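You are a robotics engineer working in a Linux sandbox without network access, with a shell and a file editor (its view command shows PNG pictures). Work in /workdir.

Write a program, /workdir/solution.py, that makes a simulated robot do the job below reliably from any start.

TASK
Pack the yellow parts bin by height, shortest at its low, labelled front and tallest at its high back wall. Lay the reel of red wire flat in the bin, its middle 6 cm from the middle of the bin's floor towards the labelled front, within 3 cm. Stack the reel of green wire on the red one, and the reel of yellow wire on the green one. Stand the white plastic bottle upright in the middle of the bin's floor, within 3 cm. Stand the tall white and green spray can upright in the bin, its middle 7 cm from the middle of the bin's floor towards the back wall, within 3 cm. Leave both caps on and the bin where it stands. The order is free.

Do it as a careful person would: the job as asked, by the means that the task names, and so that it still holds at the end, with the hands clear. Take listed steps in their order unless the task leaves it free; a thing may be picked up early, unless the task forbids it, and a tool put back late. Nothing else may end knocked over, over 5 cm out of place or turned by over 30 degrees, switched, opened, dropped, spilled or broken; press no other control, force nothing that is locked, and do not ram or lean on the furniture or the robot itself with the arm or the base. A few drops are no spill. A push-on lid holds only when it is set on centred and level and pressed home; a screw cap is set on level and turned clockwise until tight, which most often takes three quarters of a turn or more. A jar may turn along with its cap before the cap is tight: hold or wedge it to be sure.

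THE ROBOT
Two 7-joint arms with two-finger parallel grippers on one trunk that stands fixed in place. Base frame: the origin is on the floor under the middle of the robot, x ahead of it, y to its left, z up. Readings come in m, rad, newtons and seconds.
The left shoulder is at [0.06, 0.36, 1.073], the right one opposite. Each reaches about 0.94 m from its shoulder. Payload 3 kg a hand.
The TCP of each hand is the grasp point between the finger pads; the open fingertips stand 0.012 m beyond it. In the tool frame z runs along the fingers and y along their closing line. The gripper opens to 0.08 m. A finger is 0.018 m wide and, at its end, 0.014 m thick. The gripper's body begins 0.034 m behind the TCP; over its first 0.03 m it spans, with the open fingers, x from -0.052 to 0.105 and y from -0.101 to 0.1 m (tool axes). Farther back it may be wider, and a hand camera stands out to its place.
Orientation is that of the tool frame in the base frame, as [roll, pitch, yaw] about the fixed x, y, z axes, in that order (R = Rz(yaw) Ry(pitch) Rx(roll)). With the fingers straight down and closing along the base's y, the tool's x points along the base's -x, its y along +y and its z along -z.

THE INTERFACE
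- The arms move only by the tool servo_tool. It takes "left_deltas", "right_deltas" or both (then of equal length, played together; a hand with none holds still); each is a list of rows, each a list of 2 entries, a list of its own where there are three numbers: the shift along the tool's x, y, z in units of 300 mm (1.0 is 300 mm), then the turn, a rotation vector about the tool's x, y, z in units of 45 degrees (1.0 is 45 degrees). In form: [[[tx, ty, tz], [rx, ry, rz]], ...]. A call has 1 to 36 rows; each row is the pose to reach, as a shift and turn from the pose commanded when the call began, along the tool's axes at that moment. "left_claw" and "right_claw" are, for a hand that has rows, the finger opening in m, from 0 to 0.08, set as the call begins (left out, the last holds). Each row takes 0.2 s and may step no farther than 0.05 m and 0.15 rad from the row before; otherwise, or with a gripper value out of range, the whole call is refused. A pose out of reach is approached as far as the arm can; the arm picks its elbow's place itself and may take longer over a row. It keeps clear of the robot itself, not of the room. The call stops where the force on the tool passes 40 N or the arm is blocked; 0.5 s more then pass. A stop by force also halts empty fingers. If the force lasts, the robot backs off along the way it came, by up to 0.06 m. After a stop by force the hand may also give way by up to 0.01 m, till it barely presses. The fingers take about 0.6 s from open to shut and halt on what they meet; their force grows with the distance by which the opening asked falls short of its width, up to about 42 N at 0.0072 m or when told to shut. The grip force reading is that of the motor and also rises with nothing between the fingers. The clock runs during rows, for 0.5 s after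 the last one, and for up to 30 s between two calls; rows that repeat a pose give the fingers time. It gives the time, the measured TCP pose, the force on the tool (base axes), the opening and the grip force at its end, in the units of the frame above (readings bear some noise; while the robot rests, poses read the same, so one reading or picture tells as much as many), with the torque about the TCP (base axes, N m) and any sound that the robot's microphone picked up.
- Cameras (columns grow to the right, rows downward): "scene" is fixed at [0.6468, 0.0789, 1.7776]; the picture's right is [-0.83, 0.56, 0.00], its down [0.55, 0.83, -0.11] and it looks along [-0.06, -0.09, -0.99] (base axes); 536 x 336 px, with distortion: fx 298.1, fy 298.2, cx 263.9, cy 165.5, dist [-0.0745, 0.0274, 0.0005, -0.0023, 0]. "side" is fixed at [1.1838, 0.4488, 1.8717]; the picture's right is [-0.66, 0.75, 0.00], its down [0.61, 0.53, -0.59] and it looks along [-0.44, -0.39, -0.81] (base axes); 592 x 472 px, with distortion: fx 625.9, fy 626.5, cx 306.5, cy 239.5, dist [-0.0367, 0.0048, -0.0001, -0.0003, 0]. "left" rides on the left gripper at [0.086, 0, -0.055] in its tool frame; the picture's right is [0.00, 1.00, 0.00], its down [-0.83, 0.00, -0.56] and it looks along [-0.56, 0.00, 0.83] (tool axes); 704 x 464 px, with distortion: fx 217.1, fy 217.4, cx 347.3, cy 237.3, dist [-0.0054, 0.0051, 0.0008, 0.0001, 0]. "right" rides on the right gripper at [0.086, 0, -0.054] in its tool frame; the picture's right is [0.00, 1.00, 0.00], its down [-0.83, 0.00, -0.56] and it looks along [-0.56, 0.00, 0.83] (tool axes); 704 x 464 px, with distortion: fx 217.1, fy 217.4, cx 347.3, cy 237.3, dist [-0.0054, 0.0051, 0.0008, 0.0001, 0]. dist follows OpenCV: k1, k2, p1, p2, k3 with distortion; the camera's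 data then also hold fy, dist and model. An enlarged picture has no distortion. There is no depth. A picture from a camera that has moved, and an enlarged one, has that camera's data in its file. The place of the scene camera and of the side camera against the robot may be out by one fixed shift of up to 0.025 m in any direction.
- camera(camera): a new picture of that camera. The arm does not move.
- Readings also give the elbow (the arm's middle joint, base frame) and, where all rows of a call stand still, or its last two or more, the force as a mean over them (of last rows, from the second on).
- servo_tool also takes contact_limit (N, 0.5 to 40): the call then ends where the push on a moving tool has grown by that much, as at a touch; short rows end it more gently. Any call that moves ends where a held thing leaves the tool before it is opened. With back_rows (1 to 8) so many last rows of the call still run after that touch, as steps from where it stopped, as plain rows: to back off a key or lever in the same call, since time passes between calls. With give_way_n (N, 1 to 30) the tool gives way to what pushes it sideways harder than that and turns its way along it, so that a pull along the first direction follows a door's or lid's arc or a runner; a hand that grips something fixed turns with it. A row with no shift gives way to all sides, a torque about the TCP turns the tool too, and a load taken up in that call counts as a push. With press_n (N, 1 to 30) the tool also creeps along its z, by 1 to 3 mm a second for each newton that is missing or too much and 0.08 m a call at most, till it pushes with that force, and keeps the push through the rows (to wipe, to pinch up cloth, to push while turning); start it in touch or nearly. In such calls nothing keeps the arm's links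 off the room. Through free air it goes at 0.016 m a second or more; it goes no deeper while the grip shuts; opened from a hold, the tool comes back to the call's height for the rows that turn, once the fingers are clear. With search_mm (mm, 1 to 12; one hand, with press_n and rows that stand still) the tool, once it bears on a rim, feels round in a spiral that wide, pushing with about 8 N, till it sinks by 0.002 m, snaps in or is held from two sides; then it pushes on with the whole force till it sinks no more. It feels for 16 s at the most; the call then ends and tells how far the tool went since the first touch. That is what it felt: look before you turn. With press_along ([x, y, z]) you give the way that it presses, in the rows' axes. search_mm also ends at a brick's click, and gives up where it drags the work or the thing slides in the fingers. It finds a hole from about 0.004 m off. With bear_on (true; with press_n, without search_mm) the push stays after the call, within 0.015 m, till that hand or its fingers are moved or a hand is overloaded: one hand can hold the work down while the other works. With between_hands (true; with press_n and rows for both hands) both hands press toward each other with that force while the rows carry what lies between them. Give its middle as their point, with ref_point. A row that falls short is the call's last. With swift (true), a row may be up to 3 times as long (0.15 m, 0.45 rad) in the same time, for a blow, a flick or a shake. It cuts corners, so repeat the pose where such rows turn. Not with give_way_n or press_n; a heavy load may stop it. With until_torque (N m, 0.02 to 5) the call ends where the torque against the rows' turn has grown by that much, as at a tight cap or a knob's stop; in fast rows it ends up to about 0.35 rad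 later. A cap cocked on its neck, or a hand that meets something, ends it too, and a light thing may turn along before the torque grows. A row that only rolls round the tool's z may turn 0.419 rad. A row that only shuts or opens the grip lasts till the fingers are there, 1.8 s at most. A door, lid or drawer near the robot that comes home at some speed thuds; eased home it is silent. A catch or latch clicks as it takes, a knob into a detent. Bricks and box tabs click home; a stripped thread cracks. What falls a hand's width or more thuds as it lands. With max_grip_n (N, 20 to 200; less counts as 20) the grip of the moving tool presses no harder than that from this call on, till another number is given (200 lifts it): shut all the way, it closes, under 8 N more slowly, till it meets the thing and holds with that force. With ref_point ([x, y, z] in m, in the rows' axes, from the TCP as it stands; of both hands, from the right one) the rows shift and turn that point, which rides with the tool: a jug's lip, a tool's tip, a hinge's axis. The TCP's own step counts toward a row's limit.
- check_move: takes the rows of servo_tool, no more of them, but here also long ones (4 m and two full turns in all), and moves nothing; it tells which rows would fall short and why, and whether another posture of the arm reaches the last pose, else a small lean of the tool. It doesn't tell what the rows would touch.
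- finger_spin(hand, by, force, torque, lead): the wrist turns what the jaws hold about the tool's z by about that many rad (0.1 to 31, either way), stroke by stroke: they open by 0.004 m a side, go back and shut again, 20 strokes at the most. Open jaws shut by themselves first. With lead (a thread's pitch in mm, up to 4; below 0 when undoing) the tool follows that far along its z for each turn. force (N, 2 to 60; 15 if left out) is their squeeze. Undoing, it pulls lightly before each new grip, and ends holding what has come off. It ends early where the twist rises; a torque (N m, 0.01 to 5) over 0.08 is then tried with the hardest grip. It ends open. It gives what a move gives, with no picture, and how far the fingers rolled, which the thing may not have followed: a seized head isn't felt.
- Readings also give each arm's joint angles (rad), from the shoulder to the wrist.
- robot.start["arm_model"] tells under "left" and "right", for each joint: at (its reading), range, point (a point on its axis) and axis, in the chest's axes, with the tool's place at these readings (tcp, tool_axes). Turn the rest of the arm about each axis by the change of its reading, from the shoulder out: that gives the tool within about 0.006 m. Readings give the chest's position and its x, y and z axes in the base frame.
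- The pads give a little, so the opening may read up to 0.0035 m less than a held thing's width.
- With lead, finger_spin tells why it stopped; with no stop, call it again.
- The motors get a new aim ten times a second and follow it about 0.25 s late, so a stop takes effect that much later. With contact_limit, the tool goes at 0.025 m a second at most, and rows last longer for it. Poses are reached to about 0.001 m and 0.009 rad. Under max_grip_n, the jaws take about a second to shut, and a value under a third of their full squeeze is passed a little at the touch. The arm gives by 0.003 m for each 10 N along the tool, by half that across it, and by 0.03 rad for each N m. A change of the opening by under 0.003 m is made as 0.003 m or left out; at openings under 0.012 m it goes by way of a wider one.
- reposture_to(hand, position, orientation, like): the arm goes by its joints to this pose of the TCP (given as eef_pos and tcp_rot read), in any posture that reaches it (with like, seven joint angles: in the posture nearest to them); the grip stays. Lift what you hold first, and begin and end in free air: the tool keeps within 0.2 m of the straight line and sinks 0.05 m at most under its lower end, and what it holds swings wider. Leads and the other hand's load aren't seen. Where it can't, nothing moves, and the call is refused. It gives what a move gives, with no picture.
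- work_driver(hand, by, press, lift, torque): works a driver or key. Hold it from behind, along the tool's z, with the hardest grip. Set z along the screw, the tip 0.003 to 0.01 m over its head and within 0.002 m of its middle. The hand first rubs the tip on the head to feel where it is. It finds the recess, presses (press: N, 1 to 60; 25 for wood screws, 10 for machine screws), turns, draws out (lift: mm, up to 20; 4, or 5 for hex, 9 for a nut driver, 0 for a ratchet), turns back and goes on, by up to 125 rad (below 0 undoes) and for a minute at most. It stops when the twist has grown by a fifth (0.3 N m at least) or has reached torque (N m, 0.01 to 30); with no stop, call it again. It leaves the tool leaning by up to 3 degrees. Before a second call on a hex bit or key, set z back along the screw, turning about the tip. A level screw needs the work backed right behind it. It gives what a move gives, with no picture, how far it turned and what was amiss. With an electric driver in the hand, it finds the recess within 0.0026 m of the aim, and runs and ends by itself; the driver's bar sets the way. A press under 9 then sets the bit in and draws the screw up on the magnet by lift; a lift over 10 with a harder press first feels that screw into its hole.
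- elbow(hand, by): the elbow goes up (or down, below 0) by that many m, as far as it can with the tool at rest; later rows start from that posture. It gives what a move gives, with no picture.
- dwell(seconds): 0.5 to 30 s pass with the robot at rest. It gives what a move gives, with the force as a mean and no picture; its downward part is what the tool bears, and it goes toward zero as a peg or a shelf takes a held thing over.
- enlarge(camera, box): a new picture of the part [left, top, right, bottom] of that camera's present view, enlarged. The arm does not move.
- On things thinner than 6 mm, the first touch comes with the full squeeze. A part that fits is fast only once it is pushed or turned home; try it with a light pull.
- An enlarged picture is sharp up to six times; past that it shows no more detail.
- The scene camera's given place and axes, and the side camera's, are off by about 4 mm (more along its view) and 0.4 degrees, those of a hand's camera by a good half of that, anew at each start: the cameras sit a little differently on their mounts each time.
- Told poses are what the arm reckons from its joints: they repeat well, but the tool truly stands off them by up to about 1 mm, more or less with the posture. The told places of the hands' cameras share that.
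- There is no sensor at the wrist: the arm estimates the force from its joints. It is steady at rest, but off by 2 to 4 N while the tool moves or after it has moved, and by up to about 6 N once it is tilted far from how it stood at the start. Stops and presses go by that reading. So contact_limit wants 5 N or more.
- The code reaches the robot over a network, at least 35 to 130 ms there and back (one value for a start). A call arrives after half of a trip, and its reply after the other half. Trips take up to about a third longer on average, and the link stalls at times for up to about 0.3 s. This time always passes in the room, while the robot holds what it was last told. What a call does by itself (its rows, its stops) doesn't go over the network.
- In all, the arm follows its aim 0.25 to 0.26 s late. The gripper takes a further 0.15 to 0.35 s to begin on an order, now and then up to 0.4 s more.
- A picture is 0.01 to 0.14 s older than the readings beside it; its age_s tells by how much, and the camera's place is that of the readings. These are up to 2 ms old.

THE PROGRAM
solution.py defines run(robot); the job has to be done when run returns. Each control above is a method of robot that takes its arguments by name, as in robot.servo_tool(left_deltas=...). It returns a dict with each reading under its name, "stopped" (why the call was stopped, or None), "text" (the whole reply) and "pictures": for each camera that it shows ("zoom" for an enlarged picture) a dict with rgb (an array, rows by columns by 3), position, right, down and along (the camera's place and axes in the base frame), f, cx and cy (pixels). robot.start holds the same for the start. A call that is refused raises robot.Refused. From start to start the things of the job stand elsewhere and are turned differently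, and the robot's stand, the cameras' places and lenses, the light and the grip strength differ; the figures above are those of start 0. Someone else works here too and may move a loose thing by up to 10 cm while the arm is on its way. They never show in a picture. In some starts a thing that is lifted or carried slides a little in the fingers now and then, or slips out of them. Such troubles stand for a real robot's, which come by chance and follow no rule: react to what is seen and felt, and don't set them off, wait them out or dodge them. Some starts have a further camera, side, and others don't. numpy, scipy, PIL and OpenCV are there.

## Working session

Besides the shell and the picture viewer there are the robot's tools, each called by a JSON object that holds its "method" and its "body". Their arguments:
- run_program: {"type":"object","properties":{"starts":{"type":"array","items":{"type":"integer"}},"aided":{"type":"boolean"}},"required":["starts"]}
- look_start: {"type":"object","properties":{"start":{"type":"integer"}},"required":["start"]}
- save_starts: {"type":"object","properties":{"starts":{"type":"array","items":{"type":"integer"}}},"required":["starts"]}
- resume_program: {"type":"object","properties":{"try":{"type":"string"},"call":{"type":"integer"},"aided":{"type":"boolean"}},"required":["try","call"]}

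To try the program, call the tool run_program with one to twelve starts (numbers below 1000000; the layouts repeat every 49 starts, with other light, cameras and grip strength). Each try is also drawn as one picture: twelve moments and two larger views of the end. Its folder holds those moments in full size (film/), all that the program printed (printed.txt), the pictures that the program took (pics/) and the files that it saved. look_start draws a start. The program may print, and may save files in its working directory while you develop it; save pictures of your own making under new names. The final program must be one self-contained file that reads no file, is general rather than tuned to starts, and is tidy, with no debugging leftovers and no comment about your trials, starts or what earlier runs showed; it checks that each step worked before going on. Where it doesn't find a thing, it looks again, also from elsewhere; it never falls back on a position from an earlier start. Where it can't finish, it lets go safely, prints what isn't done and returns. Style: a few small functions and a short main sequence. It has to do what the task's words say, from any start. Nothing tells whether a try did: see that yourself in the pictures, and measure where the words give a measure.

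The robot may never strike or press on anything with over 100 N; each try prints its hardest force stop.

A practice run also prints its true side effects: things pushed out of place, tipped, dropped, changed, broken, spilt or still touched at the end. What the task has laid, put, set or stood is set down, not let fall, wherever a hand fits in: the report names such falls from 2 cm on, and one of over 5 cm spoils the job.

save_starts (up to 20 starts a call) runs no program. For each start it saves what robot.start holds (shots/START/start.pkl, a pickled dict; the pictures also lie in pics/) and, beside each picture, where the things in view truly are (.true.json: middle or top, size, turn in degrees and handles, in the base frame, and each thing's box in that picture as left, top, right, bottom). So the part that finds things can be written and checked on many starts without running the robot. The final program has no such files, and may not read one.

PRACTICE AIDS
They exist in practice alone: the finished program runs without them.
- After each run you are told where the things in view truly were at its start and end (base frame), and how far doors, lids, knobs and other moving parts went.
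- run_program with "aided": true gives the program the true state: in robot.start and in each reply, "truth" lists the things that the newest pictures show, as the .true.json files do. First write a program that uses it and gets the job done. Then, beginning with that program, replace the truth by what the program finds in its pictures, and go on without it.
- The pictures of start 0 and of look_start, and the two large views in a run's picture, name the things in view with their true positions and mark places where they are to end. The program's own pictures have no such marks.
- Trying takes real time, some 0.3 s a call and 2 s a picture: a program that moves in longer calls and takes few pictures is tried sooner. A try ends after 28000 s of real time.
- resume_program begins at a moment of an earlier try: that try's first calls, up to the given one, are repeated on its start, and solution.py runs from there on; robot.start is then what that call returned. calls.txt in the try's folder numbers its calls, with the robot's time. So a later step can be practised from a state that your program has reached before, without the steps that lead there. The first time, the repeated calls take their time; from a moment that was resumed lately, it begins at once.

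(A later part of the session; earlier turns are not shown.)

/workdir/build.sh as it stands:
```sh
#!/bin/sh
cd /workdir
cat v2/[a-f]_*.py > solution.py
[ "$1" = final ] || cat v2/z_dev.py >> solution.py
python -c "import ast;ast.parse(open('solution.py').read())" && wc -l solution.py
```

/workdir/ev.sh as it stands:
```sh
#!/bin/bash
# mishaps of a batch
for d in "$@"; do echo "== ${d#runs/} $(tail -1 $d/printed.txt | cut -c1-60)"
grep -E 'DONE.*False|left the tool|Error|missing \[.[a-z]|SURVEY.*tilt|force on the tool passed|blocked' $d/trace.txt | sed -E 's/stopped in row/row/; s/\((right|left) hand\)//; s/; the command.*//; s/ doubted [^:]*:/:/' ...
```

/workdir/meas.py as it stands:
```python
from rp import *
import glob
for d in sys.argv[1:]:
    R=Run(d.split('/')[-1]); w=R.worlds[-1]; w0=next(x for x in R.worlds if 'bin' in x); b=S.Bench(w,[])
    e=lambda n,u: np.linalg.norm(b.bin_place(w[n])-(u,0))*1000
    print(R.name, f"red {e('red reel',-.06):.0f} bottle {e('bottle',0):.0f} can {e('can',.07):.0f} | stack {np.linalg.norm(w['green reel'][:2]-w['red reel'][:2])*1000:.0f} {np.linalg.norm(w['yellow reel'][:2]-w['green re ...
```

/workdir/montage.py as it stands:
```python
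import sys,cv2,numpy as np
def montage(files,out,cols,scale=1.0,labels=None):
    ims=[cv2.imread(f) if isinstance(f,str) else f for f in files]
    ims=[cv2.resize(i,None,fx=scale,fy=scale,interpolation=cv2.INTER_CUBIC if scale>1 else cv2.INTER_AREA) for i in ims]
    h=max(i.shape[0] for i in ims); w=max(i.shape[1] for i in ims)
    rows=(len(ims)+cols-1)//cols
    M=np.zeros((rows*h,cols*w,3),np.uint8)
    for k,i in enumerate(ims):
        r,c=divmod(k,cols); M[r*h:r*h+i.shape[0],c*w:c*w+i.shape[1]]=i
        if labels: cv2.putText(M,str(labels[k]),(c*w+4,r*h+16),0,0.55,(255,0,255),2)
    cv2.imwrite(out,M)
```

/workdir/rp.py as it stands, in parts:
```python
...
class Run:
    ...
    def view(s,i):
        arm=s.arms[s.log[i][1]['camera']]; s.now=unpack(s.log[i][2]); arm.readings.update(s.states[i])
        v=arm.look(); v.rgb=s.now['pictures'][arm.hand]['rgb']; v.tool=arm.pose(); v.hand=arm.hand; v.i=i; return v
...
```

{"method": "run_program", "body": {"starts": [119,120,121,122,123,124,125,126,127,128,129,130], "aided": true}}

```text
start 119: the program ran to its end; ended at 218 s after 86 calls; force stops 0; side effects: none; picture: runs/023_start119/film.png
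truly, at the start (base frame, m): red wire reel middle [0.645, -0.32, 0.772], turned -166.0 degrees; parts bin top [0.71, 0.05, 0.764], turned -90.0 degrees; green wire reel middle [0.651, -0.196, 0.772], turned -17.0 degrees; yellow wire reel middle [0.671, 0.221, 0.772], turned -138.0 degrees; alcohol bottle middle [0.761, -0.218, 0.818], turned 177.0 degrees; activator can middle [0.766, -0.334, 0.837], turned -108.0 degrees; can cap middle [0.766, -0.334, 0.92], turned -108.0 degrees; parts bin middle [0.71, 0.05, 0.822], turned -90.0 degrees; lid middle [0.761, -0.218, 0.87], turned 177.0 degrees; radio aerial middle [0.873, 0.173, 0.859], turned to 0.6 degrees (shut -45.0, open 3.0); motor lead middle [0.897, 0.236, 0.863], turned to -0.0 degrees (shut 0.0, open 60.0); battery socket middle [0.921, 0.207, 0.869], turned to 0.0 degrees (shut -25.0, open 0.0); cab door middle [0.891, 0.342, 0.862], turned to 0.0 degrees (shut 0.0, open 65.0); rear wheel middle [0.881, 0.218, 0.796], turned to 0.0 degrees (shut 0.0, open 360.0); video loom middle [0.937, 0.249, 0.898], turned to -0.0 degrees (shut -25.0, open 25.0); video lead middle [0.949, 0.261, 0.935], turned to 0.0 degrees (shut -50.0, open 50.0)
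truly, at the end (base frame, m): red wire reel middle [0.661, 0.068, 0.776], turned -15.0 degrees; parts bin top [0.71, 0.05, 0.764], turned -90.0 degrees; green wire reel middle [0.666, 0.068, 0.8], turned 152.0 degrees; yellow wire reel middle [0.663, 0.07, 0.824], turned -157.0 degrees; alcohol bottle middle [0.722, 0.052, 0.822], turned -93.0 degrees; activator can middle [0.78, 0.048, 0.841], turned -78.0 degrees
truly, parts that move: radio aerial turns from -45 (shut) to 3 (open) degrees: 0.6 at the start, 0.6 to 0.6 on the way, 0.6 at the end; motor lead turns from 0 (shut) to 60 (open) degrees: -0 at the start, -0 to -0 on the way, -0 at the end; battery socket turns from -25 (shut) to 0 (open) degrees: 0 at the start, 0 to 0 on the way, 0 at the end; cab door turns from 0 (shut) to 65 (open) degrees: 0 at the start, 0 to 0 on the way, 0 at the end; rear wheel turns from 0 (shut) to 360 (open) degrees: 0 at the start, 0 to 0 on the way, 0 at the end; video loom turns from -25 (shut) to 25 (open) degrees: -0 at the start, -0 to -0 on the way, -0 at the end; video lead turns from -50 (shut) to 50 (open) degrees: 0 at the start, 0 to 0 on the way, 0 at the end; truck camera turns from 0 (shut) to 48 (open) degrees: -0 at the start, -0 to -0 on the way, -0 at the end
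The bin is packed.

start 120: the program ran to its end; ended at 343 s after 136 calls; force stops 0; side effects: none; picture: runs/023_start120/film.png
truly, at the start (base frame, m): red wire reel middle [0.671, -0.258, 0.772], turned 44.0 degrees; parts bin top [0.76, 0.05, 0.764], turned -90.0 degrees; green wire reel middle [0.674, -0.113, 0.772], turned 33.0 degrees; yellow wire reel middle [0.705, 0.334, 0.772], turned 102.0 degrees; alcohol bottle middle [0.784, -0.089, 0.818], turned 179.0 degrees; activator can middle [0.846, -0.339, 0.837], turned -73.0 degrees; can cap middle [0.846, -0.339, 0.92], turned -73.0 degrees; lid middle [0.784, -0.089, 0.87], turned 179.0 degrees; parts bin middle [0.76, 0.05, 0.822], turned -90.0 degrees; radio aerial middle [0.923, 0.173, 0.859], turned to 0.6 degrees (shut -45.0, open 3.0); motor lead middle [0.947, 0.235, 0.863], turned to -0.0 degrees (shut 0.0, open 60.0); cab door middle [0.941, 0.342, 0.862], turned to 0.0 degrees (shut 0.0, open 65.0); video lead middle [0.999, 0.261, 0.935], turned to 0.0 degrees (shut -50.0, open 50.0); cooling fan middle [1.0, 0.297, 0.946], turned to 0.0 degrees (shut 0.0, open 360.0); video loom middle [0.987, 0.249, 0.898], turned to -0.0 degrees (shut -25.0, open 25.0); battery socket middle [0.971, 0.207, 0.869], turned to 0.0 degrees (shut -25.0, open 0.0)
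truly, at the end (base frame, m): red wire reel middle [0.71, 0.064, 0.776], turned 25.0 degrees; parts bin top [0.76, 0.05, 0.764], turned -90.0 degrees; green wire reel middle [0.714, 0.068, 0.8], turned 98.0 degrees; yellow wire reel middle [0.712, 0.067, 0.824], turned 42.0 degrees; alcohol bottle middle [0.77, 0.046, 0.822], turned -91.0 degrees; activator can middle [0.834, 0.049, 0.841], turned -41.0 degrees
truly, parts that move: radio aerial turns from -45 (shut) to 3 (open) degrees: 0.6 at the start, 0.6 to 0.6 on the way, 0.6 at the end; motor lead turns from 0 (shut) to 60 (open) degrees: -0 at the start, -0 to -0 on the way, -0 at the end; cab door turns from 0 (shut) to 65 (open) degrees: 0 at the start, 0 to 0 on the way, 0 at the end; video lead turns from -50 (shut) to 50 (open) degrees: 0 at the start, 0 to 0 on the way, 0 at the end; cooling fan turns from 0 (shut) to 360 (open) degrees: 0 at the start, 0 to 0 on the way, 0 at the end; video loom turns from -25 (shut) to 25 (open) degrees: -0 at the start, -0 to -0 on the way, -0 at the end; battery socket turns from -25 (shut) to 0 (open) degrees: 0 at the start, 0 to 0 on the way, 0 at the end; video aerial turns from -50 (shut) to 50 (open) degrees: 0 at the start, 0 to 0 on the way, 0 at the end
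The bin is packed.

start 121: the program ran to its end; ended at 342 s after 144 calls; force stops 0; side effects: none; picture: runs/023_start121/film.png
truly, at the start (base frame, m): red wire reel middle [0.681, -0.309, 0.772], turned 155.0 degrees; parts bin top [0.76, 0.05, 0.764], turned -90.0 degrees; green wire reel middle [0.684, -0.164, 0.772], turned -124.0 degrees; yellow wire reel middle [0.701, 0.228, 0.772], turned 19.0 degrees; alcohol bottle middle [0.69, -0.078, 0.818], turned -88.0 degrees; activator can middle [0.829, -0.105, 0.837], turned -173.0 degrees; lid middle [0.69, -0.078, 0.87], turned -88.0 degrees; parts bin middle [0.76, 0.05, 0.822], turned -90.0 degrees; can cap middle [0.829, -0.105, 0.92], turned -173.0 degrees
truly, at the end (base frame, m): red wire reel middle [0.709, 0.065, 0.776], turned 75.0 degrees; green wire reel middle [0.714, 0.066, 0.8], turned -57.0 degrees; yellow wire reel middle [0.712, 0.067, 0.824], turned 25.0 degrees; alcohol bottle middle [0.768, 0.049, 0.822], turned -88.0 degrees; activator can middle [0.832, 0.052, 0.841], turned -162.0 degrees
truly, parts that move: cab door turns from 0 (shut) to 65 (open) degrees: 0 at the start, 0 to 0 on the way, 0 at the end; truck camera turns from 0 (shut) to 48 (open) degrees: -0 at the start, -0 to -0 on the way, -0 at the end; video lead turns from -50 (shut) to 50 (open) degrees: 0 at the start, 0 to 0 on the way, 0 at the end; cooling fan turns from 0 (shut) to 360 (open) degrees: 0 at the start, 0 to 0 on the way, 0 at the end; video aerial turns from -50 (shut) to 50 (open) degrees: 0 at the start, 0 to 0 on the way, 0 at the end; radio aerial turns from -45 (shut) to 3 (open) degrees: 0.6 at the start, 0.6 to 0.6 on the way, 0.6 at the end; motor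 lead turns from 0 (shut) to 60 (open) degrees: -0 at the start, -0 to -0 on the way, -0 at the end; battery socket turns from -25 (shut) to 0 (open) degrees: 0 at the start, 0 to 0 on the way, 0 at the end
The bin is packed.

start 122: the program ran to its end; ended at 205 s after 81 calls; force stops 0; side effects: none; picture: runs/023_start122/film.png
truly, at the start (base frame, m): red wire reel middle [0.65, -0.284, 0.772], turned 154.0 degrees; parts bin top [0.696, -0.013, 0.764], turned -74.0 degrees; green wire reel middle [0.682, -0.178, 0.772], turned -163.0 degrees; yellow wire reel middle [0.666, 0.144, 0.772], turned 111.0 degrees; alcohol bottle middle [0.78, -0.2, 0.818], turned -90.0 degrees; activator can middle [0.723, -0.537, 0.837], turned -148.0 degrees; radio aerial middle [0.873, 0.123, 0.859], turned to 0.6 degrees (shut -45.0, open 3.0); parts bin middle [0.696, -0.013, 0.822], turned -74.0 degrees; motor lead middle [0.897, 0.186, 0.863], turned to -0.0 degrees (shut 0.0, open 60.0); video lead middle [0.949, 0.211, 0.935], turned to 0.0 degrees (shut -50.0, open 50.0); battery socket middle [0.921, 0.157, 0.869], turned to 0.0 degrees (shut -25.0, open 0.0); video loom middle [0.937, 0.199, 0.898], turned to -0.0 degrees (shut -25.0, open 25.0); cooling fan middle [0.95, 0.247, 0.946], turned to 0.0 degrees (shut 0.0, open 360.0); video aerial middle [0.967, 0.248, 0.961], turned to 0.0 degrees (shut -50.0, open 50.0); rear wheel middle [0.881, 0.168, 0.796], turned to 0.0 degrees (shut 0.0, open 360.0); cab door middle [0.891, 0.292, 0.862], turned to 0.0 degrees (shut 0.0, open 65.0)
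truly, at the end (base frame, m): red wire reel middle [0.653, -0.044, 0.776], turned 141.0 degrees; parts bin top [0.696, -0.013, 0.764], turned -74.0 degrees; green wire reel middle [0.659, -0.043, 0.8], turned -177.0 degrees; yellow wire reel middle [0.658, -0.044, 0.824], turned 87.0 degrees; alcohol bottle middle [0.709, -0.012, 0.822], turned -74.0 degrees; activator can middle [0.764, -0.001, 0.841], turned -102.0 degrees
truly, parts that move: radio aerial turns from -45 (shut) to 3 (open) degrees: 0.6 at the start, 0.6 to 0.6 on the way, 0.6 at the end; motor lead turns from 0 (shut) to 60 (open) degrees: -0 at the start, -0 to -0 on the way, -0 at the end; video lead turns from -50 (shut) to 50 (open) degrees: 0 at the start, 0 to 0 on the way, 0 at the end; battery socket turns from -25 (shut) to 0 (open) degrees: 0 at the start, 0 to 0 on the way, 0 at the end; video loom turns from -25 (shut) to 25 (open) degrees: -0 at the start, -0 to -0 on the way, -0 at the end; cooling fan turns from 0 (shut) to 360 (open) degrees: 0 at the start, 0 to 0 on the way, 0 at the end; video aerial turns from -50 (shut) to 50 (open) degrees: 0 at the start, 0 to 0 on the way, 0 at the end; rear wheel turns from 0 (shut) to 360 (open) degrees: 0 at the start, 0 to 0 on the way, 0 at the end
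The bin is packed.

start 123: the program ran to its end; ended at 228 s after 86 calls; force stops 0; side effects: none; picture: runs/023_start123/film.png
truly, at the start (base frame, m): red wire reel middle [0.705, -0.255, 0.772], turned -123.0 degrees; parts bin top [0.76, 0.05, 0.764], turned -90.0 degrees; green wire reel middle [0.709, -0.144, 0.772], turned -13.0 degrees; yellow wire reel middle [0.713, 0.317, 0.772], turned 94.0 degrees; alcohol bottle middle [0.718, -0.354, 0.818], turned -79.0 degrees; activator can middle [0.851, -0.089, 0.837], turned -12.0 degrees; lid middle [0.718, -0.354, 0.87], turned -79.0 degrees; parts bin middle [0.76, 0.05, 0.822], turned -90.0 degrees; can cap middle [0.851, -0.089, 0.92], turned -12.0 degrees; radio aerial middle [0.923, 0.173, 0.859], turned to 0.6 degrees (shut -45.0, open 3.0)
truly, at the end (base frame, m): red wire reel middle [0.708, 0.063, 0.776], turned 18.0 degrees; parts bin top [0.76, 0.05, 0.764], turned -90.0 degrees; green wire reel middle [0.711, 0.065, 0.8], turned -92.0 degrees; yellow wire reel middle [0.709, 0.067, 0.824], turned 25.0 degrees; alcohol bottle middle [0.771, 0.049, 0.822], turned -88.0 degrees; activator can middle [0.83, 0.05, 0.841], turned -1.0 degrees
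truly, parts that move: radio aerial turns from -45 (shut) to 3 (open) degrees: 0.6 at the start, 0.6 to 0.6 on the way, 0.6 at the end; cab door turns from 0 (shut) to 65 (open) degrees: 0 at the start, 0 to 0 on the way, 0 at the end; truck camera turns from 0 (shut) to 48 (open) degrees: -0 at the start, -0 to -0 on the way, -0 at the end; cooling fan turns from 0 (shut) to 360 (open) degrees: 0 at the start, 0 to 0 on the way, 0 at the end; video aerial turns from -50 (shut) to 50 (open) degrees: 0 at the start, 0 to 0 on the way, 0 at the end; video lead turns from -50 (shut) to 50 (open) degrees: 0 at the start, 0 to 0 on the way, 0 at the end; motor lead turns from 0 (shut) to 60 (open) degrees: -0 at the start, -0 to -0 on the way, -0 at the end; battery socket turns from -25 (shut) to 0 (open) degrees: 0 at the start, 0 to 0 on the way, 0 at the end
The bin is packed.

start 124: the program ran to its end; ended at 301 s after 125 calls; force stops 0; side effects: none; picture: runs/023_start124/film.png
truly, at the start (base frame, m): red wire reel middle [0.64, -0.319, 0.772], turned 13.0 degrees; parts bin top [0.71, 0.05, 0.764], turned -90.0 degrees; green wire reel middle [0.643, -0.149, 0.772], turned 61.0 degrees; yellow wire reel middle [0.684, 0.276, 0.772], turned -116.0 degrees; alcohol bottle middle [0.732, -0.118, 0.818], turned -68.0 degrees; activator can middle [0.797, -0.375, 0.837], turned 92.0 degrees; lid middle [0.732, -0.118, 0.87], turned -68.0 degrees; can cap middle [0.797, -0.375, 0.92], turned 92.0 degrees; parts bin middle [0.71, 0.05, 0.822], turned -90.0 degrees; radio aerial middle [0.873, 0.173, 0.859], turned to 0.6 degrees (shut -45.0, open 3.0); motor lead middle [0.897, 0.235, 0.863], turned to -0.0 degrees (shut 0.0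, open 60.0); battery socket middle [0.921, 0.207, 0.869], turned to 0.0 degrees (shut -25.0, open 0.0); rear wheel middle [0.882, 0.218, 0.796], turned to 0.0 degrees (shut 0.0, open 360.0); fresh paper towel middle [0.9, -0.32, 0.76], its own corners [[0.852, -0.255, 0.76], [0.839, -0.374, 0.76], [0.948, -0.386, 0.76], [0.961, -0.266, 0.76]], 100% lying open; video loom middle [0.937, 0.249, 0.898], turned to -0.0 degrees (shut -25.0, open 25.0); printed bumper middle [0.911, -0.166, 0.778], turned -10.0 degrees
truly, at the end (base frame, m): red wire reel middle [0.662, 0.031, 0.776], turned 23.0 degrees; parts bin top [0.71, 0.05, 0.764], turned -90.0 degrees; green wire reel middle [0.667, 0.032, 0.8], turned 162.0 degrees; yellow wire reel middle [0.665, 0.028, 0.824], turned -14.0 degrees; alcohol bottle middle [0.722, 0.048, 0.822], turned -86.0 degrees; activator can middle [0.783, 0.049, 0.841], turned 64.0 degrees
truly, parts that move: radio aerial turns from -45 (shut) to 3 (open) degrees: 0.6 at the start, 0.6 to 0.6 on the way, 0.6 at the end; motor lead turns from 0 (shut) to 60 (open) degrees: -0 at the start, -0 to -0 on the way, -0 at the end; battery socket turns from -25 (shut) to 0 (open) degrees: 0 at the start, 0 to 0 on the way, 0 at the end; rear wheel turns from 0 (shut) to 360 (open) degrees: 0 at the start, 0 to 0 on the way, 0 at the end; video loom turns from -25 (shut) to 25 (open) degrees: -0 at the start, -0 to -0 on the way, -0 at the end; video lead turns from -50 (shut) to 50 (open) degrees: 0 at the start, 0 to 0 on the way, 0 at the end; cab door turns from 0 (shut) to 65 (open) degrees: 0 at the start, 0 to 0 on the way, 0 at the end; truck camera turns from 0 (shut) to 48 (open) degrees: -0 at the start, -0 to -0 on the way,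 -0 at the end
The bin is packed.

start 125: the program ran to its end; ended at 256 s after 103 calls; force stops 0; side effects: none; picture: runs/023_start125/film.png
truly, at the start (base frame, m): red wire reel middle [0.621, -0.258, 0.772], turned 30.0 degrees; parts bin top [0.71, 0.05, 0.764], turned -90.0 degrees; green wire reel middle [0.624, -0.149, 0.772], turned 177.0 degrees; yellow wire reel middle [0.659, 0.291, 0.772], turned 16.0 degrees; alcohol bottle middle [0.669, -0.351, 0.818], turned 32.0 degrees; activator can middle [0.78, -0.318, 0.837], turned -2.0 degrees; lid middle [0.669, -0.351, 0.87], turned 32.0 degrees; can cap middle [0.78, -0.318, 0.92], turned -2.0 degrees; parts bin middle [0.71, 0.05, 0.822], turned -90.0 degrees; radio aerial middle [0.873, 0.173, 0.859], turned to 0.6 degrees (shut -45.0, open 3.0); motor lead middle [0.897, 0.235, 0.863], turned to -0.0 degrees (shut 0.0, open 60.0); fresh paper towel middle [0.9, -0.32, 0.76], its own corners [[0.852, -0.255, 0.76], [0.839, -0.374, 0.76], [0.948, -0.386, 0.76], [0.961, -0.266, 0.76]], 100% lying open; battery socket middle [0.921, 0.207, 0.869], turned to 0.0 degrees (shut -25.0, open 0.0); rear wheel middle [0.882, 0.218, 0.796], turned to 0.0 degrees (shut 0.0, open 360.0); video loom middle [0.937, 0.249, 0.898], turned to -0.0 degrees (shut -25.0, open 25.0); video lead middle [0.949, 0.261, 0.935], turned to 0.0 degrees (shut -50.0, open 50.0)
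truly, at the end (base frame, m): red wire reel middle [0.661, 0.034, 0.776], turned -23.0 degrees; parts bin top [0.71, 0.05, 0.764], turned -90.0 degrees; green wire reel middle [0.667, 0.034, 0.8], turned 177.0 degrees; yellow wire reel middle [0.666, 0.032, 0.824], turned 47.0 degrees; alcohol bottle middle [0.718, 0.047, 0.822], turned 93.0 degrees; activator can middle [0.78, 0.049, 0.841], turned 28.0 degrees
truly, parts that move: radio aerial turns from -45 (shut) to 3 (open) degrees: 0.6 at the start, 0.6 to 0.6 on the way, 0.6 at the end; motor lead turns from 0 (shut) to 60 (open) degrees: -0 at the start, -0 to -0 on the way, -0 at the end; battery socket turns from -25 (shut) to 0 (open) degrees: 0 at the start, 0 to 0 on the way, 0 at the end; rear wheel turns from 0 (shut) to 360 (open) degrees: 0 at the start, 0 to 0 on the way, 0 at the end; video loom turns from -25 (shut) to 25 (open) degrees: -0 at the start, -0 to -0 on the way, -0 at the end; video lead turns from -50 (shut) to 50 (open) degrees: 0 at the start, 0 to 0 on the way, 0 at the end; cab door turns from 0 (shut) to 65 (open) degrees: 0 at the start, 0 to 0 on the way, 0 at the end; truck camera turns from 0 (shut) to 48 (open) degrees: -0 at the start, -0 to -0 on the way, -0 at the end
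The bin is packed.

start 126: the program ran to its end; ended at 316 s after 124 calls; force stops 0; side effects: none; picture: runs/023_start126/film.png
truly, at the start (base frame, m): red wire reel middle [0.643, -0.232, 0.772], turned 101.0 degrees; parts bin top [0.698, 0.068, 0.764], turned -113.0 degrees; green wire reel middle [0.636, -0.149, 0.772], turned 41.0 degrees; yellow wire reel middle [0.68, 0.265, 0.772], turned -163.0 degrees; alcohol bottle middle [0.72, -0.126, 0.818], turned 94.0 degrees; activator can middle [0.77, -0.359, 0.837], turned 107.0 degrees; parts bin middle [0.698, 0.068, 0.822], turned -113.0 degrees; can cap middle [0.77, -0.359, 0.92], turned 107.0 degrees; lid middle [0.72, -0.126, 0.87], turned 94.0 degrees; radio aerial middle [0.873, 0.173, 0.859], turned to 0.6 degrees (shut -45.0, open 3.0); motor lead middle [0.897, 0.235, 0.863], turned to -0.0 degrees (shut 0.0, open 60.0); video lead middle [0.949, 0.261, 0.935], turned to 0.0 degrees (shut -50.0, open 50.0); battery socket middle [0.921, 0.207, 0.869], turned to 0.0 degrees (shut -25.0, open 0.0); video loom middle [0.937, 0.249, 0.898], turned to -0.0 degrees (shut -25.0, open 25.0); cooling fan middle [0.95, 0.297, 0.946], turned to 0.0 degrees (shut 0.0, open 360.0); video aerial middle [0.967, 0.298, 0.961], turned to 0.0 degrees (shut -50.0, open 50.0)
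truly, at the end (base frame, m): red wire reel middle [0.647, 0.072, 0.776], turned -137.0 degrees; parts bin top [0.698, 0.068, 0.764], turned -113.0 degrees; green wire reel middle [0.651, 0.069, 0.8], turned 68.0 degrees; yellow wire reel middle [0.651, 0.071, 0.824], turned -133.0 degrees; alcohol bottle middle [0.705, 0.062, 0.822], turned 65.0 degrees; activator can middle [0.769, 0.04, 0.841], turned 144.0 degrees
truly, parts that move: radio aerial turns from -45 (shut) to 3 (open) degrees: 0.6 at the start, 0.6 to 0.6 on the way, 0.6 at the end; motor lead turns from 0 (shut) to 60 (open) degrees: -0 at the start, -0 to -0 on the way, -0 at the end; video lead turns from -50 (shut) to 50 (open) degrees: 0 at the start, 0 to 0 on the way, 0 at the end; battery socket turns from -25 (shut) to 0 (open) degrees: 0 at the start, 0 to 0 on the way, 0 at the end; video loom turns from -25 (shut) to 25 (open) degrees: -0 at the start, -0 to -0 on the way, -0 at the end; cooling fan turns from 0 (shut) to 360 (open) degrees: 0 at the start, 0 to 0 on the way, 0 at the end; video aerial turns from -50 (shut) to 50 (open) degrees: 0 at the start, 0 to 0 on the way, 0 at the end; cab door turns from 0 (shut) to 65 (open) degrees: 0 at the start, 0 to 0 on the way, 0 at the end
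The bin is packed.

start 127: the program ran to its end; ended at 222 s after 88 calls; force stops 0; side effects: none; picture: runs/023_start127/film.png
truly, at the start (base frame, m): red wire reel middle [0.614, -0.185, 0.772], turned -93.0 degrees; parts bin top [0.66, 0.1, 0.764], turned -90.0 degrees; green wire reel middle [0.608, -0.071, 0.772], turned 111.0 degrees; yellow wire reel middle [0.632, 0.402, 0.772], turned 135.0 degrees; alcohol bottle middle [0.73, -0.1, 0.818], turned -90.0 degrees; activator can middle [0.729, -0.267, 0.837], turned -121.0 degrees; can cap middle [0.729, -0.267, 0.92], turned -121.0 degrees; parts bin middle [0.66, 0.1, 0.822], turned -90.0 degrees; lid middle [0.73, -0.1, 0.87], turned -90.0 degrees; radio aerial middle [0.823, 0.223, 0.859], turned to 0.6 degrees (shut -45.0, open 3.0); motor lead middle [0.847, 0.286, 0.863], turned to -0.0 degrees (shut 0.0, open 60.0); battery socket middle [0.871, 0.257, 0.869], turned to 0.0 degrees (shut -25.0, open 0.0); video lead middle [0.899, 0.311, 0.935], turned to 0.0 degrees (shut -50.0, open 50.0); video loom middle [0.887, 0.299, 0.898], turned to -0.0 degrees (shut -25.0, open 25.0); cooling fan middle [0.9, 0.347, 0.946], turned to 0.0 degrees (shut 0.0, open 360.0); rear wheel middle [0.831, 0.268, 0.796], turned to 0.0 degrees (shut 0.0, open 360.0)
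truly, at the end (base frame, m): red wire reel middle [0.61, 0.085, 0.776], turned -153.0 degrees; parts bin top [0.66, 0.1, 0.764], turned -90.0 degrees; green wire reel middle [0.614, 0.085, 0.8], turned 91.0 degrees; yellow wire reel middle [0.613, 0.083, 0.824], turned -154.0 degrees; alcohol bottle middle [0.669, 0.099, 0.822], turned -90.0 degrees; activator can middle [0.728, 0.1, 0.841], turned -100.0 degrees
truly, parts that move: radio aerial turns from -45 (shut) to 3 (open) degrees: 0.6 at the start, 0.6 to 0.6 on the way, 0.6 at the end; motor lead turns from 0 (shut) to 60 (open) degrees: -0 at the start, -0 to -0 on the way, -0 at the end; battery socket turns from -25 (shut) to 0 (open) degrees: 0 at the start, 0 to 0 on the way, 0 at the end; video lead turns from -50 (shut) to 50 (open) degrees: 0 at the start, 0 to 0 on the way, 0 at the end; video loom turns from -25 (shut) to 25 (open) degrees: -0 at the start, -0 to -0 on the way, -0 at the end; cooling fan turns from 0 (shut) to 360 (open) degrees: 0 at the start, 0 to 0 on the way, 0 at the end; rear wheel turns from 0 (shut) to 360 (open) degrees: 0 at the start, 0 to 0 on the way, 0 at the end; video aerial turns from -50 (shut) to 50 (open) degrees: 0 at the start, 0 to 0 on the way, 0 at the end
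The bin is packed.

start 128: the program ran to its end; ended at 264 s after 97 calls; force stops 0; side effects: none; picture: runs/023_start128/film.png
truly, at the start (base frame, m): red wire reel middle [0.588, -0.277, 0.772], turned 5.0 degrees; parts bin top [0.66, 0.05, 0.764], turned -90.0 degrees; green wire reel middle [0.609, -0.173, 0.772], turned 166.0 degrees; yellow wire reel middle [0.635, 0.301, 0.772], turned 121.0 degrees; alcohol bottle middle [0.729, -0.093, 0.818], turned -131.0 degrees; activator can middle [0.745, -0.234, 0.837], turned -90.0 degrees; can cap middle [0.745, -0.234, 0.92], turned -90.0 degrees; lid middle [0.729, -0.093, 0.87], turned -131.0 degrees; radio aerial middle [0.823, 0.173, 0.859], turned to 0.6 degrees (shut -45.0, open 3.0); motor lead middle [0.847, 0.235, 0.863], turned to -0.0 degrees (shut 0.0, open 60.0); video lead middle [0.899, 0.261, 0.935], turned to 0.0 degrees (shut -50.0, open 50.0); cooling fan middle [0.9, 0.297, 0.946], turned to 0.0 degrees (shut 0.0, open 360.0); cab door middle [0.841, 0.342, 0.862], turned to 0.0 degrees (shut 0.0, open 65.0); video loom middle [0.887, 0.249, 0.898], turned to -0.0 degrees (shut -25.0, open 25.0); battery socket middle [0.871, 0.207, 0.869], turned to 0.0 degrees (shut -25.0, open 0.0); video aerial middle [0.917, 0.298, 0.961], turned to 0.0 degrees (shut -50.0, open 50.0)
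truly, at the end (base frame, m): red wire reel middle [0.607, 0.065, 0.776], turned -65.0 degrees; parts bin top [0.66, 0.05, 0.764], turned -90.0 degrees; green wire reel middle [0.607, 0.07, 0.8], turned -173.0 degrees; yellow wire reel middle [0.606, 0.069, 0.824], turned 51.0 degrees; alcohol bottle middle [0.671, 0.034, 0.822], turned -80.0 degrees; activator can middle [0.729, 0.05, 0.841], turned -70.0 degrees
truly, parts that move: radio aerial turns from -45 (shut) to 3 (open) degrees: 0.6 at the start, 0.6 to 0.6 on the way, 0.6 at the end; motor lead turns from 0 (shut) to 60 (open) degrees: -0 at the start, -0 to -0 on the way, -0 at the end; video lead turns from -50 (shut) to 50 (open) degrees: 0 at the start, 0 to 0 on the way, 0 at the end; cooling fan turns from 0 (shut) to 360 (open) degrees: 0 at the start, 0 to 0 on the way, 0 at the end; cab door turns from 0 (shut) to 65 (open) degrees: 0 at the start, 0 to 0 on the way, 0 at the end; video loom turns from -25 (shut) to 25 (open) degrees: -0 at the start, -0 to -0 on the way, -0 at the end; battery socket turns from -25 (shut) to 0 (open) degrees: 0 at the start, 0 to 0 on the way, 0 at the end; video aerial turns from -50 (shut) to 50 (open) degrees: 0 at the start, 0 to 0 on the way, 0 at the end
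The bin is packed.

start 129: the program ran to its end; ended at 219 s after 87 calls; force stops 0; side effects: none; picture: runs/023_start129/film.png
truly, at the start (base frame, m): red wire reel middle [0.664, -0.295, 0.772], turned -145.0 degrees; parts bin top [0.71, 0.05, 0.764], turned -90.0 degrees; green wire reel middle [0.659, -0.155, 0.772], turned -8.0 degrees; yellow wire reel middle [0.675, 0.205, 0.772], turned -69.0 degrees; alcohol bottle middle [0.791, -0.336, 0.818], turned 90.0 degrees; activator can middle [0.782, -0.438, 0.837], turned 163.0 degrees; parts bin middle [0.71, 0.05, 0.822], turned -90.0 degrees; can cap middle [0.782, -0.438, 0.92], turned 163.0 degrees; lid middle [0.791, -0.336, 0.87], turned 90.0 degrees; radio aerial middle [0.873, 0.173, 0.859], turned to 0.6 degrees (shut -45.0, open 3.0)
truly, at the end (base frame, m): red wire reel middle [0.659, 0.065, 0.776], turned -174.0 degrees; parts bin top [0.71, 0.05, 0.764], turned -90.0 degrees; green wire reel middle [0.664, 0.067, 0.8], turned -18.0 degrees; yellow wire reel middle [0.661, 0.072, 0.824], turned -78.0 degrees; alcohol bottle middle [0.718, 0.052, 0.822], turned 91.0 degrees; activator can middle [0.781, 0.051, 0.841], turned -166.0 degrees
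truly, parts that move: radio aerial turns from -45 (shut) to 3 (open) degrees: 0.6 at the start, 0.6 to 0.6 on the way, 0.6 at the end; truck camera turns from 0 (shut) to 48 (open) degrees: -0 at the start, -0 to -0 on the way, -0 at the end; cooling fan turns from 0 (shut) to 360 (open) degrees: 0 at the start, 0 to 0 on the way, 0 at the end; cab door turns from 0 (shut) to 65 (open) degrees: 0 at the start, 0 to 0 on the way, 0 at the end; video aerial turns from -50 (shut) to 50 (open) degrees: 0 at the start, 0 to 0 on the way, 0 at the end; video lead turns from -50 (shut) to 50 (open) degrees: 0 at the start, 0 to 0 on the way, 0 at the end; video loom turns from -25 (shut) to 25 (open) degrees: -0 at the start, -0 to -0 on the way, -0 at the end; motor lead turns from 0 (shut) to 60 (open) degrees: -0 at the start, -0 to -0 on the way, -0 at the end
The bin is packed.

start 130: the program ran to its end; ended at 218 s after 83 calls; force stops 0; side effects: none; picture: runs/023_start130/film.png
truly, at the start (base frame, m): red wire reel middle [0.64, -0.3, 0.772], turned -90.0 degrees; parts bin top [0.71, 0.0, 0.764], turned -90.0 degrees; green wire reel middle [0.628, -0.168, 0.772], turned 43.0 degrees; yellow wire reel middle [0.659, 0.145, 0.772], turned 41.0 degrees; alcohol bottle middle [0.78, -0.2, 0.818], turned -90.0 degrees; activator can middle [0.823, -0.563, 0.837], turned -28.0 degrees; lid middle [0.78, -0.2, 0.87], turned -90.0 degrees; parts bin middle [0.71, 0.0, 0.822], turned -90.0 degrees; radio aerial middle [0.873, 0.123, 0.859], turned to 0.6 degrees (shut -45.0, open 3.0); motor lead middle [0.897, 0.186, 0.863], turned to -0.0 degrees (shut 0.0, open 60.0); cab door middle [0.891, 0.292, 0.862], turned to 0.0 degrees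 (shut 0.0, open 65.0); can cap middle [0.823, -0.563, 0.92], turned -28.0 degrees; video lead middle [0.949, 0.211, 0.935], turned to 0.0 degrees (shut -50.0, open 50.0); battery socket middle [0.921, 0.157, 0.869], turned to 0.0 degrees (shut -25.0, open 0.0); video loom middle [0.937, 0.199, 0.898], turned to -0.0 degrees (shut -25.0, open 25.0); cooling fan middle [0.95, 0.247, 0.946], turned to 0.0 degrees (shut 0.0, open 360.0)
truly, at the end (base frame, m): red wire reel middle [0.66, 0.014, 0.776], turned -50.0 degrees; parts bin top [0.71, 0.0, 0.764], turned -90.0 degrees; green wire reel middle [0.661, 0.015, 0.8], turned 53.0 degrees; yellow wire reel middle [0.66, 0.018, 0.824], turned 31.0 degrees; alcohol bottle middle [0.718, 0.001, 0.822], turned -90.0 degrees; activator can middle [0.781, 0.002, 0.841], turned 13.0 degrees
truly, parts that move: radio aerial turns from -45 (shut) to 3 (open) degrees: 0.6 at the start, 0.6 to 0.6 on the way, 0.6 at the end; motor lead turns from 0 (shut) to 60 (open) degrees: -0 at the start, -0 to -0 on the way, -0 at the end; cab door turns from 0 (shut) to 65 (open) degrees: 0 at the start, 0 to 0 on the way, 0 at the end; video lead turns from -50 (shut) to 50 (open) degrees: 0 at the start, 0 to 0 on the way, 0 at the end; battery socket turns from -25 (shut) to 0 (open) degrees: 0 at the start, 0 to 0 on the way, 0 at the end; video loom turns from -25 (shut) to 25 (open) degrees: -0 at the start, -0 to -0 on the way, -0 at the end; cooling fan turns from 0 (shut) to 360 (open) degrees: 0 at the start, 0 to 0 on the way, 0 at the end; truck camera turns from 0 (shut) to 48 (open) degrees: -0 at the start, -0 to -0 on the way, -0 at the end
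The bin is packed.
```

```bash
cd /workdir && python meas.py runs/023_*; ./ev.sh runs/023_*; ./build.sh final && tail -32 solution.py && grep -n -i "truth\|pickle\|open(\|start [0-9]\|trial\|debug" solution.py
```

```text
023_start119 red 21 bottle 12 can 2 | stack 5 4 | tilts [0, 0, 0, 0, 0] bin moved 0
023_start120 red 17 bottle 11 can 4 | stack 6 2 | tilts [0, 0, 0, 0, 0] bin moved 0
023_start121 red 17 bottle 8 can 3 | stack 5 2 | tilts [0, 0, 0, 0, 0] bin moved 0
023_start122 red 21 bottle 13 can 7 | stack 6 1 | tilts [0, 0, 0, 0, 0] bin moved 0
023_start123 red 15 bottle 11 can 0 | stack 4 3 | tilts [0, 0, 0, 0, 0] bin moved 0
023_start124 red 22 bottle 12 can 3 | stack 5 4 | tilts [0, 0, 0, 0, 0] bin moved 0
023_start125 red 19 bottle 9 can 1 | stack 6 2 | tilts [0, 0, 0, 0, 0] bin moved 0
023_start126 red 20 bottle 9 can 7 | stack 5 2 | tilts [0, 0, 0, 0, 0] bin moved 0
023_start127 red 18 bottle 9 can 2 | stack 4 2 | tilts [0, 0, 0, 0, 0] bin moved 0
023_start128 red 17 bottle 19 can 1 | stack 5 1 | tilts [0, 0, 0, 0, 0] bin moved 0
023_start129 red 17 bottle 8 can 1 | stack 5 6 | tilts [0, 0, 0, 0, 0] bin moved 0
023_start130 red 17 bottle 8 can 2 | stack 1 3 | tilts [0, 0, 0, 0, 0] bin moved 0
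== 023_start119 The bin is packed.
== 023_start120 The bin is packed.
    40 t123 l rows19 [0.708, 0.276, 0.81] gap 0.0000 row 5 : the held thing left the tool
DONE yellow reel False yel 1,16 true [0.706, 0.317, 0.772, 0.0, 172.0]
    61 t174 l rows19 [0.71, 0.13, 0.931] gap 0.0000 row 15 : the held thing left the tool
DONE yellow reel False yel -5,156 true [0.712, 0.16, 0.772, 0.0, 150.0]
== 023_start121 The bin is packed.
    29 t85 r rows21 [0.688, -0.138, 0.924] gap 0.0424 row 9 : the held thing left the tool
DONE green reel False gre -32,-1 true [0.716, -0.163, 0.772, 0.0, -46.0]
DONE green reel False gre -97,17 true [0.812, -0.18, 0.772, 0.0, -48.0]
DONE bottle False bot 1,3 a1 true [0.69, -0.078, 0.819, 0.0, 2.0]
== 023_start122 The bin is packed.
== 023_start123 The bin is packed.
== 023_start124 The bin is packed.
    17 t53 r rows22 [0.644, -0.241, 0.831] gap 0.0000 row 6 : the held thing left the tool
DONE red reel False red -1,-41 true [0.641, -0.279, 0.772, 0.0, 97.0]
DONE red reel False red -80,-10 true [0.721, -0.269, 0.772, 0.0, 99.0]
== 023_start125 The bin is packed.
DONE red reel False red -52,-12 true [0.674, -0.248, 0.772, 0.0, 126.0]
== 023_start126 The bin is packed.
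DONE red reel False red -85,-30 true [0.728, -0.204, 0.772, 0.0, 198.0]
    72 t187 r rows17 [0.722, -0.117, 0.942] gap 0.0000 row 4 : the held thing left the tool
DONE bottle False bot 2,-5 a6 true [0.721, -0.121, 0.819, 0.0, 178.0]
== 023_start127 The bin is packed.
== 023_start128 The bin is packed.
DONE bottle False bot -3,17 a-6 true [0.671, 0.034, 0.823, 0.0, 10.0]
== 023_start129 The bin is packed.
== 023_start130 The bin is packed.
961 solution.py
            if move:
                return move
            self.fallen.discard(name)
        return None

    def undone(self):
        return [name for name in ORDER if len(self.bench.poses) < len(SHAPES) or not self.bench.in_place(name)]

    def pack(self):
        """Move things until a survey shows them all in place."""
        for _ in range(MOST_MOVES):
            move = self.next_move()
            if not move:
                self.survey()
                if not self.undone():
                    return
            elif not self.transfer(move):
                self.planner.mishaps += 1
                self.survey(*self.fallen & {move.name})


def run(robot):
    job = Job(robot)
    try:
        job.survey()
        job.pack()
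    except (Stuck, robot.Refused) as reason:
        print(f"Stopped: {reason}")
    for arm in job.arms:
        arm.let_go()
        arm.park()
    print(f"Not done: {', '.join(job.undone())}" if job.undone() else "The bin is packed.")
```

```bash
cd /workdir && grep -A16 "PLAN.*'bottle'" runs/023_start128/trace.txt | cut -c1-210; python - <<'E'
from rp import *
R=Run('023_start128'); ims=[]
for i in R.looks:
    w=R.worlds[i]
    if abs(R.states[i]['right_eef_pos'][2]-0.918)<.004 or (w['bottle'][1]>0 and len(ims)<4 and len(ims)>0): ims.append(np.ascontiguousarray(R.view(i).rgb[:,:,::-1])); print(i,w['bottle'].round(3))
montage(ims[:2],'pics/m.png',2)
E
```

```text
PLAN 1s -> ('bottle', 'right', 0.0495, [0.73, -0.094, 0.868, 2.269, 0.0], [0.668, 0.051, 0.872, 3.146, 0.0])
    48 t140 l rows11 [0.42, 0.449, 1.121] gap 0.0623  
    49 t144 r rows17 [0.73, -0.094, 1.02] gap 0.0465  
  LOOK True bot 0,2 a-1
    51 t149 r rows11 [0.73, -0.092, 0.918] gap 0.0465  
  LOOK True bot -0,1 a-1
    53 t152 r rows6 [0.728, -0.092, 0.868] gap 0.0465  
    54 t154 r rows4 [0.728, -0.092, 0.868] gap 0.0298  
    55 t158 r rows17 [0.67, 0.051, 0.985] gap 0.0298  
    56 t162 r rows20 [0.668, 0.051, 0.905] gap 0.0298  
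    57 t165 r rows10 [0.669, 0.05, 0.873] gap 0.0298 stopped in row 10 (right hand): the force on the tool changed by as much as was asked; the commanded 
    58 t166 r rows4 [0.669, 0.05, 0.873] gap 0.0388  
    59 t168 r rows4 [0.668, 0.05, 1.02] gap 0.0388  
  LOOK False bot -3,17 a-6
DONE bottle False bot -3,17 a-6 true [0.671, 0.034, 0.823, 0.0, 10.0]
    61 t173 r rows22 [0.632, -0.371, 1.142] gap 0.0800  
    62 t174 r rows2 [0.63, -0.4, 1.15] gap 0.0800  
52 [ 0.729 -0.093  0.819  0.     0.    -0.716]
60 [0.671 0.034 0.823 0.    0.    0.175]
64 [0.671 0.034 0.823 0.    0.    0.175]
65 [0.671 0.034 0.823 0.    0.    0.175]
```

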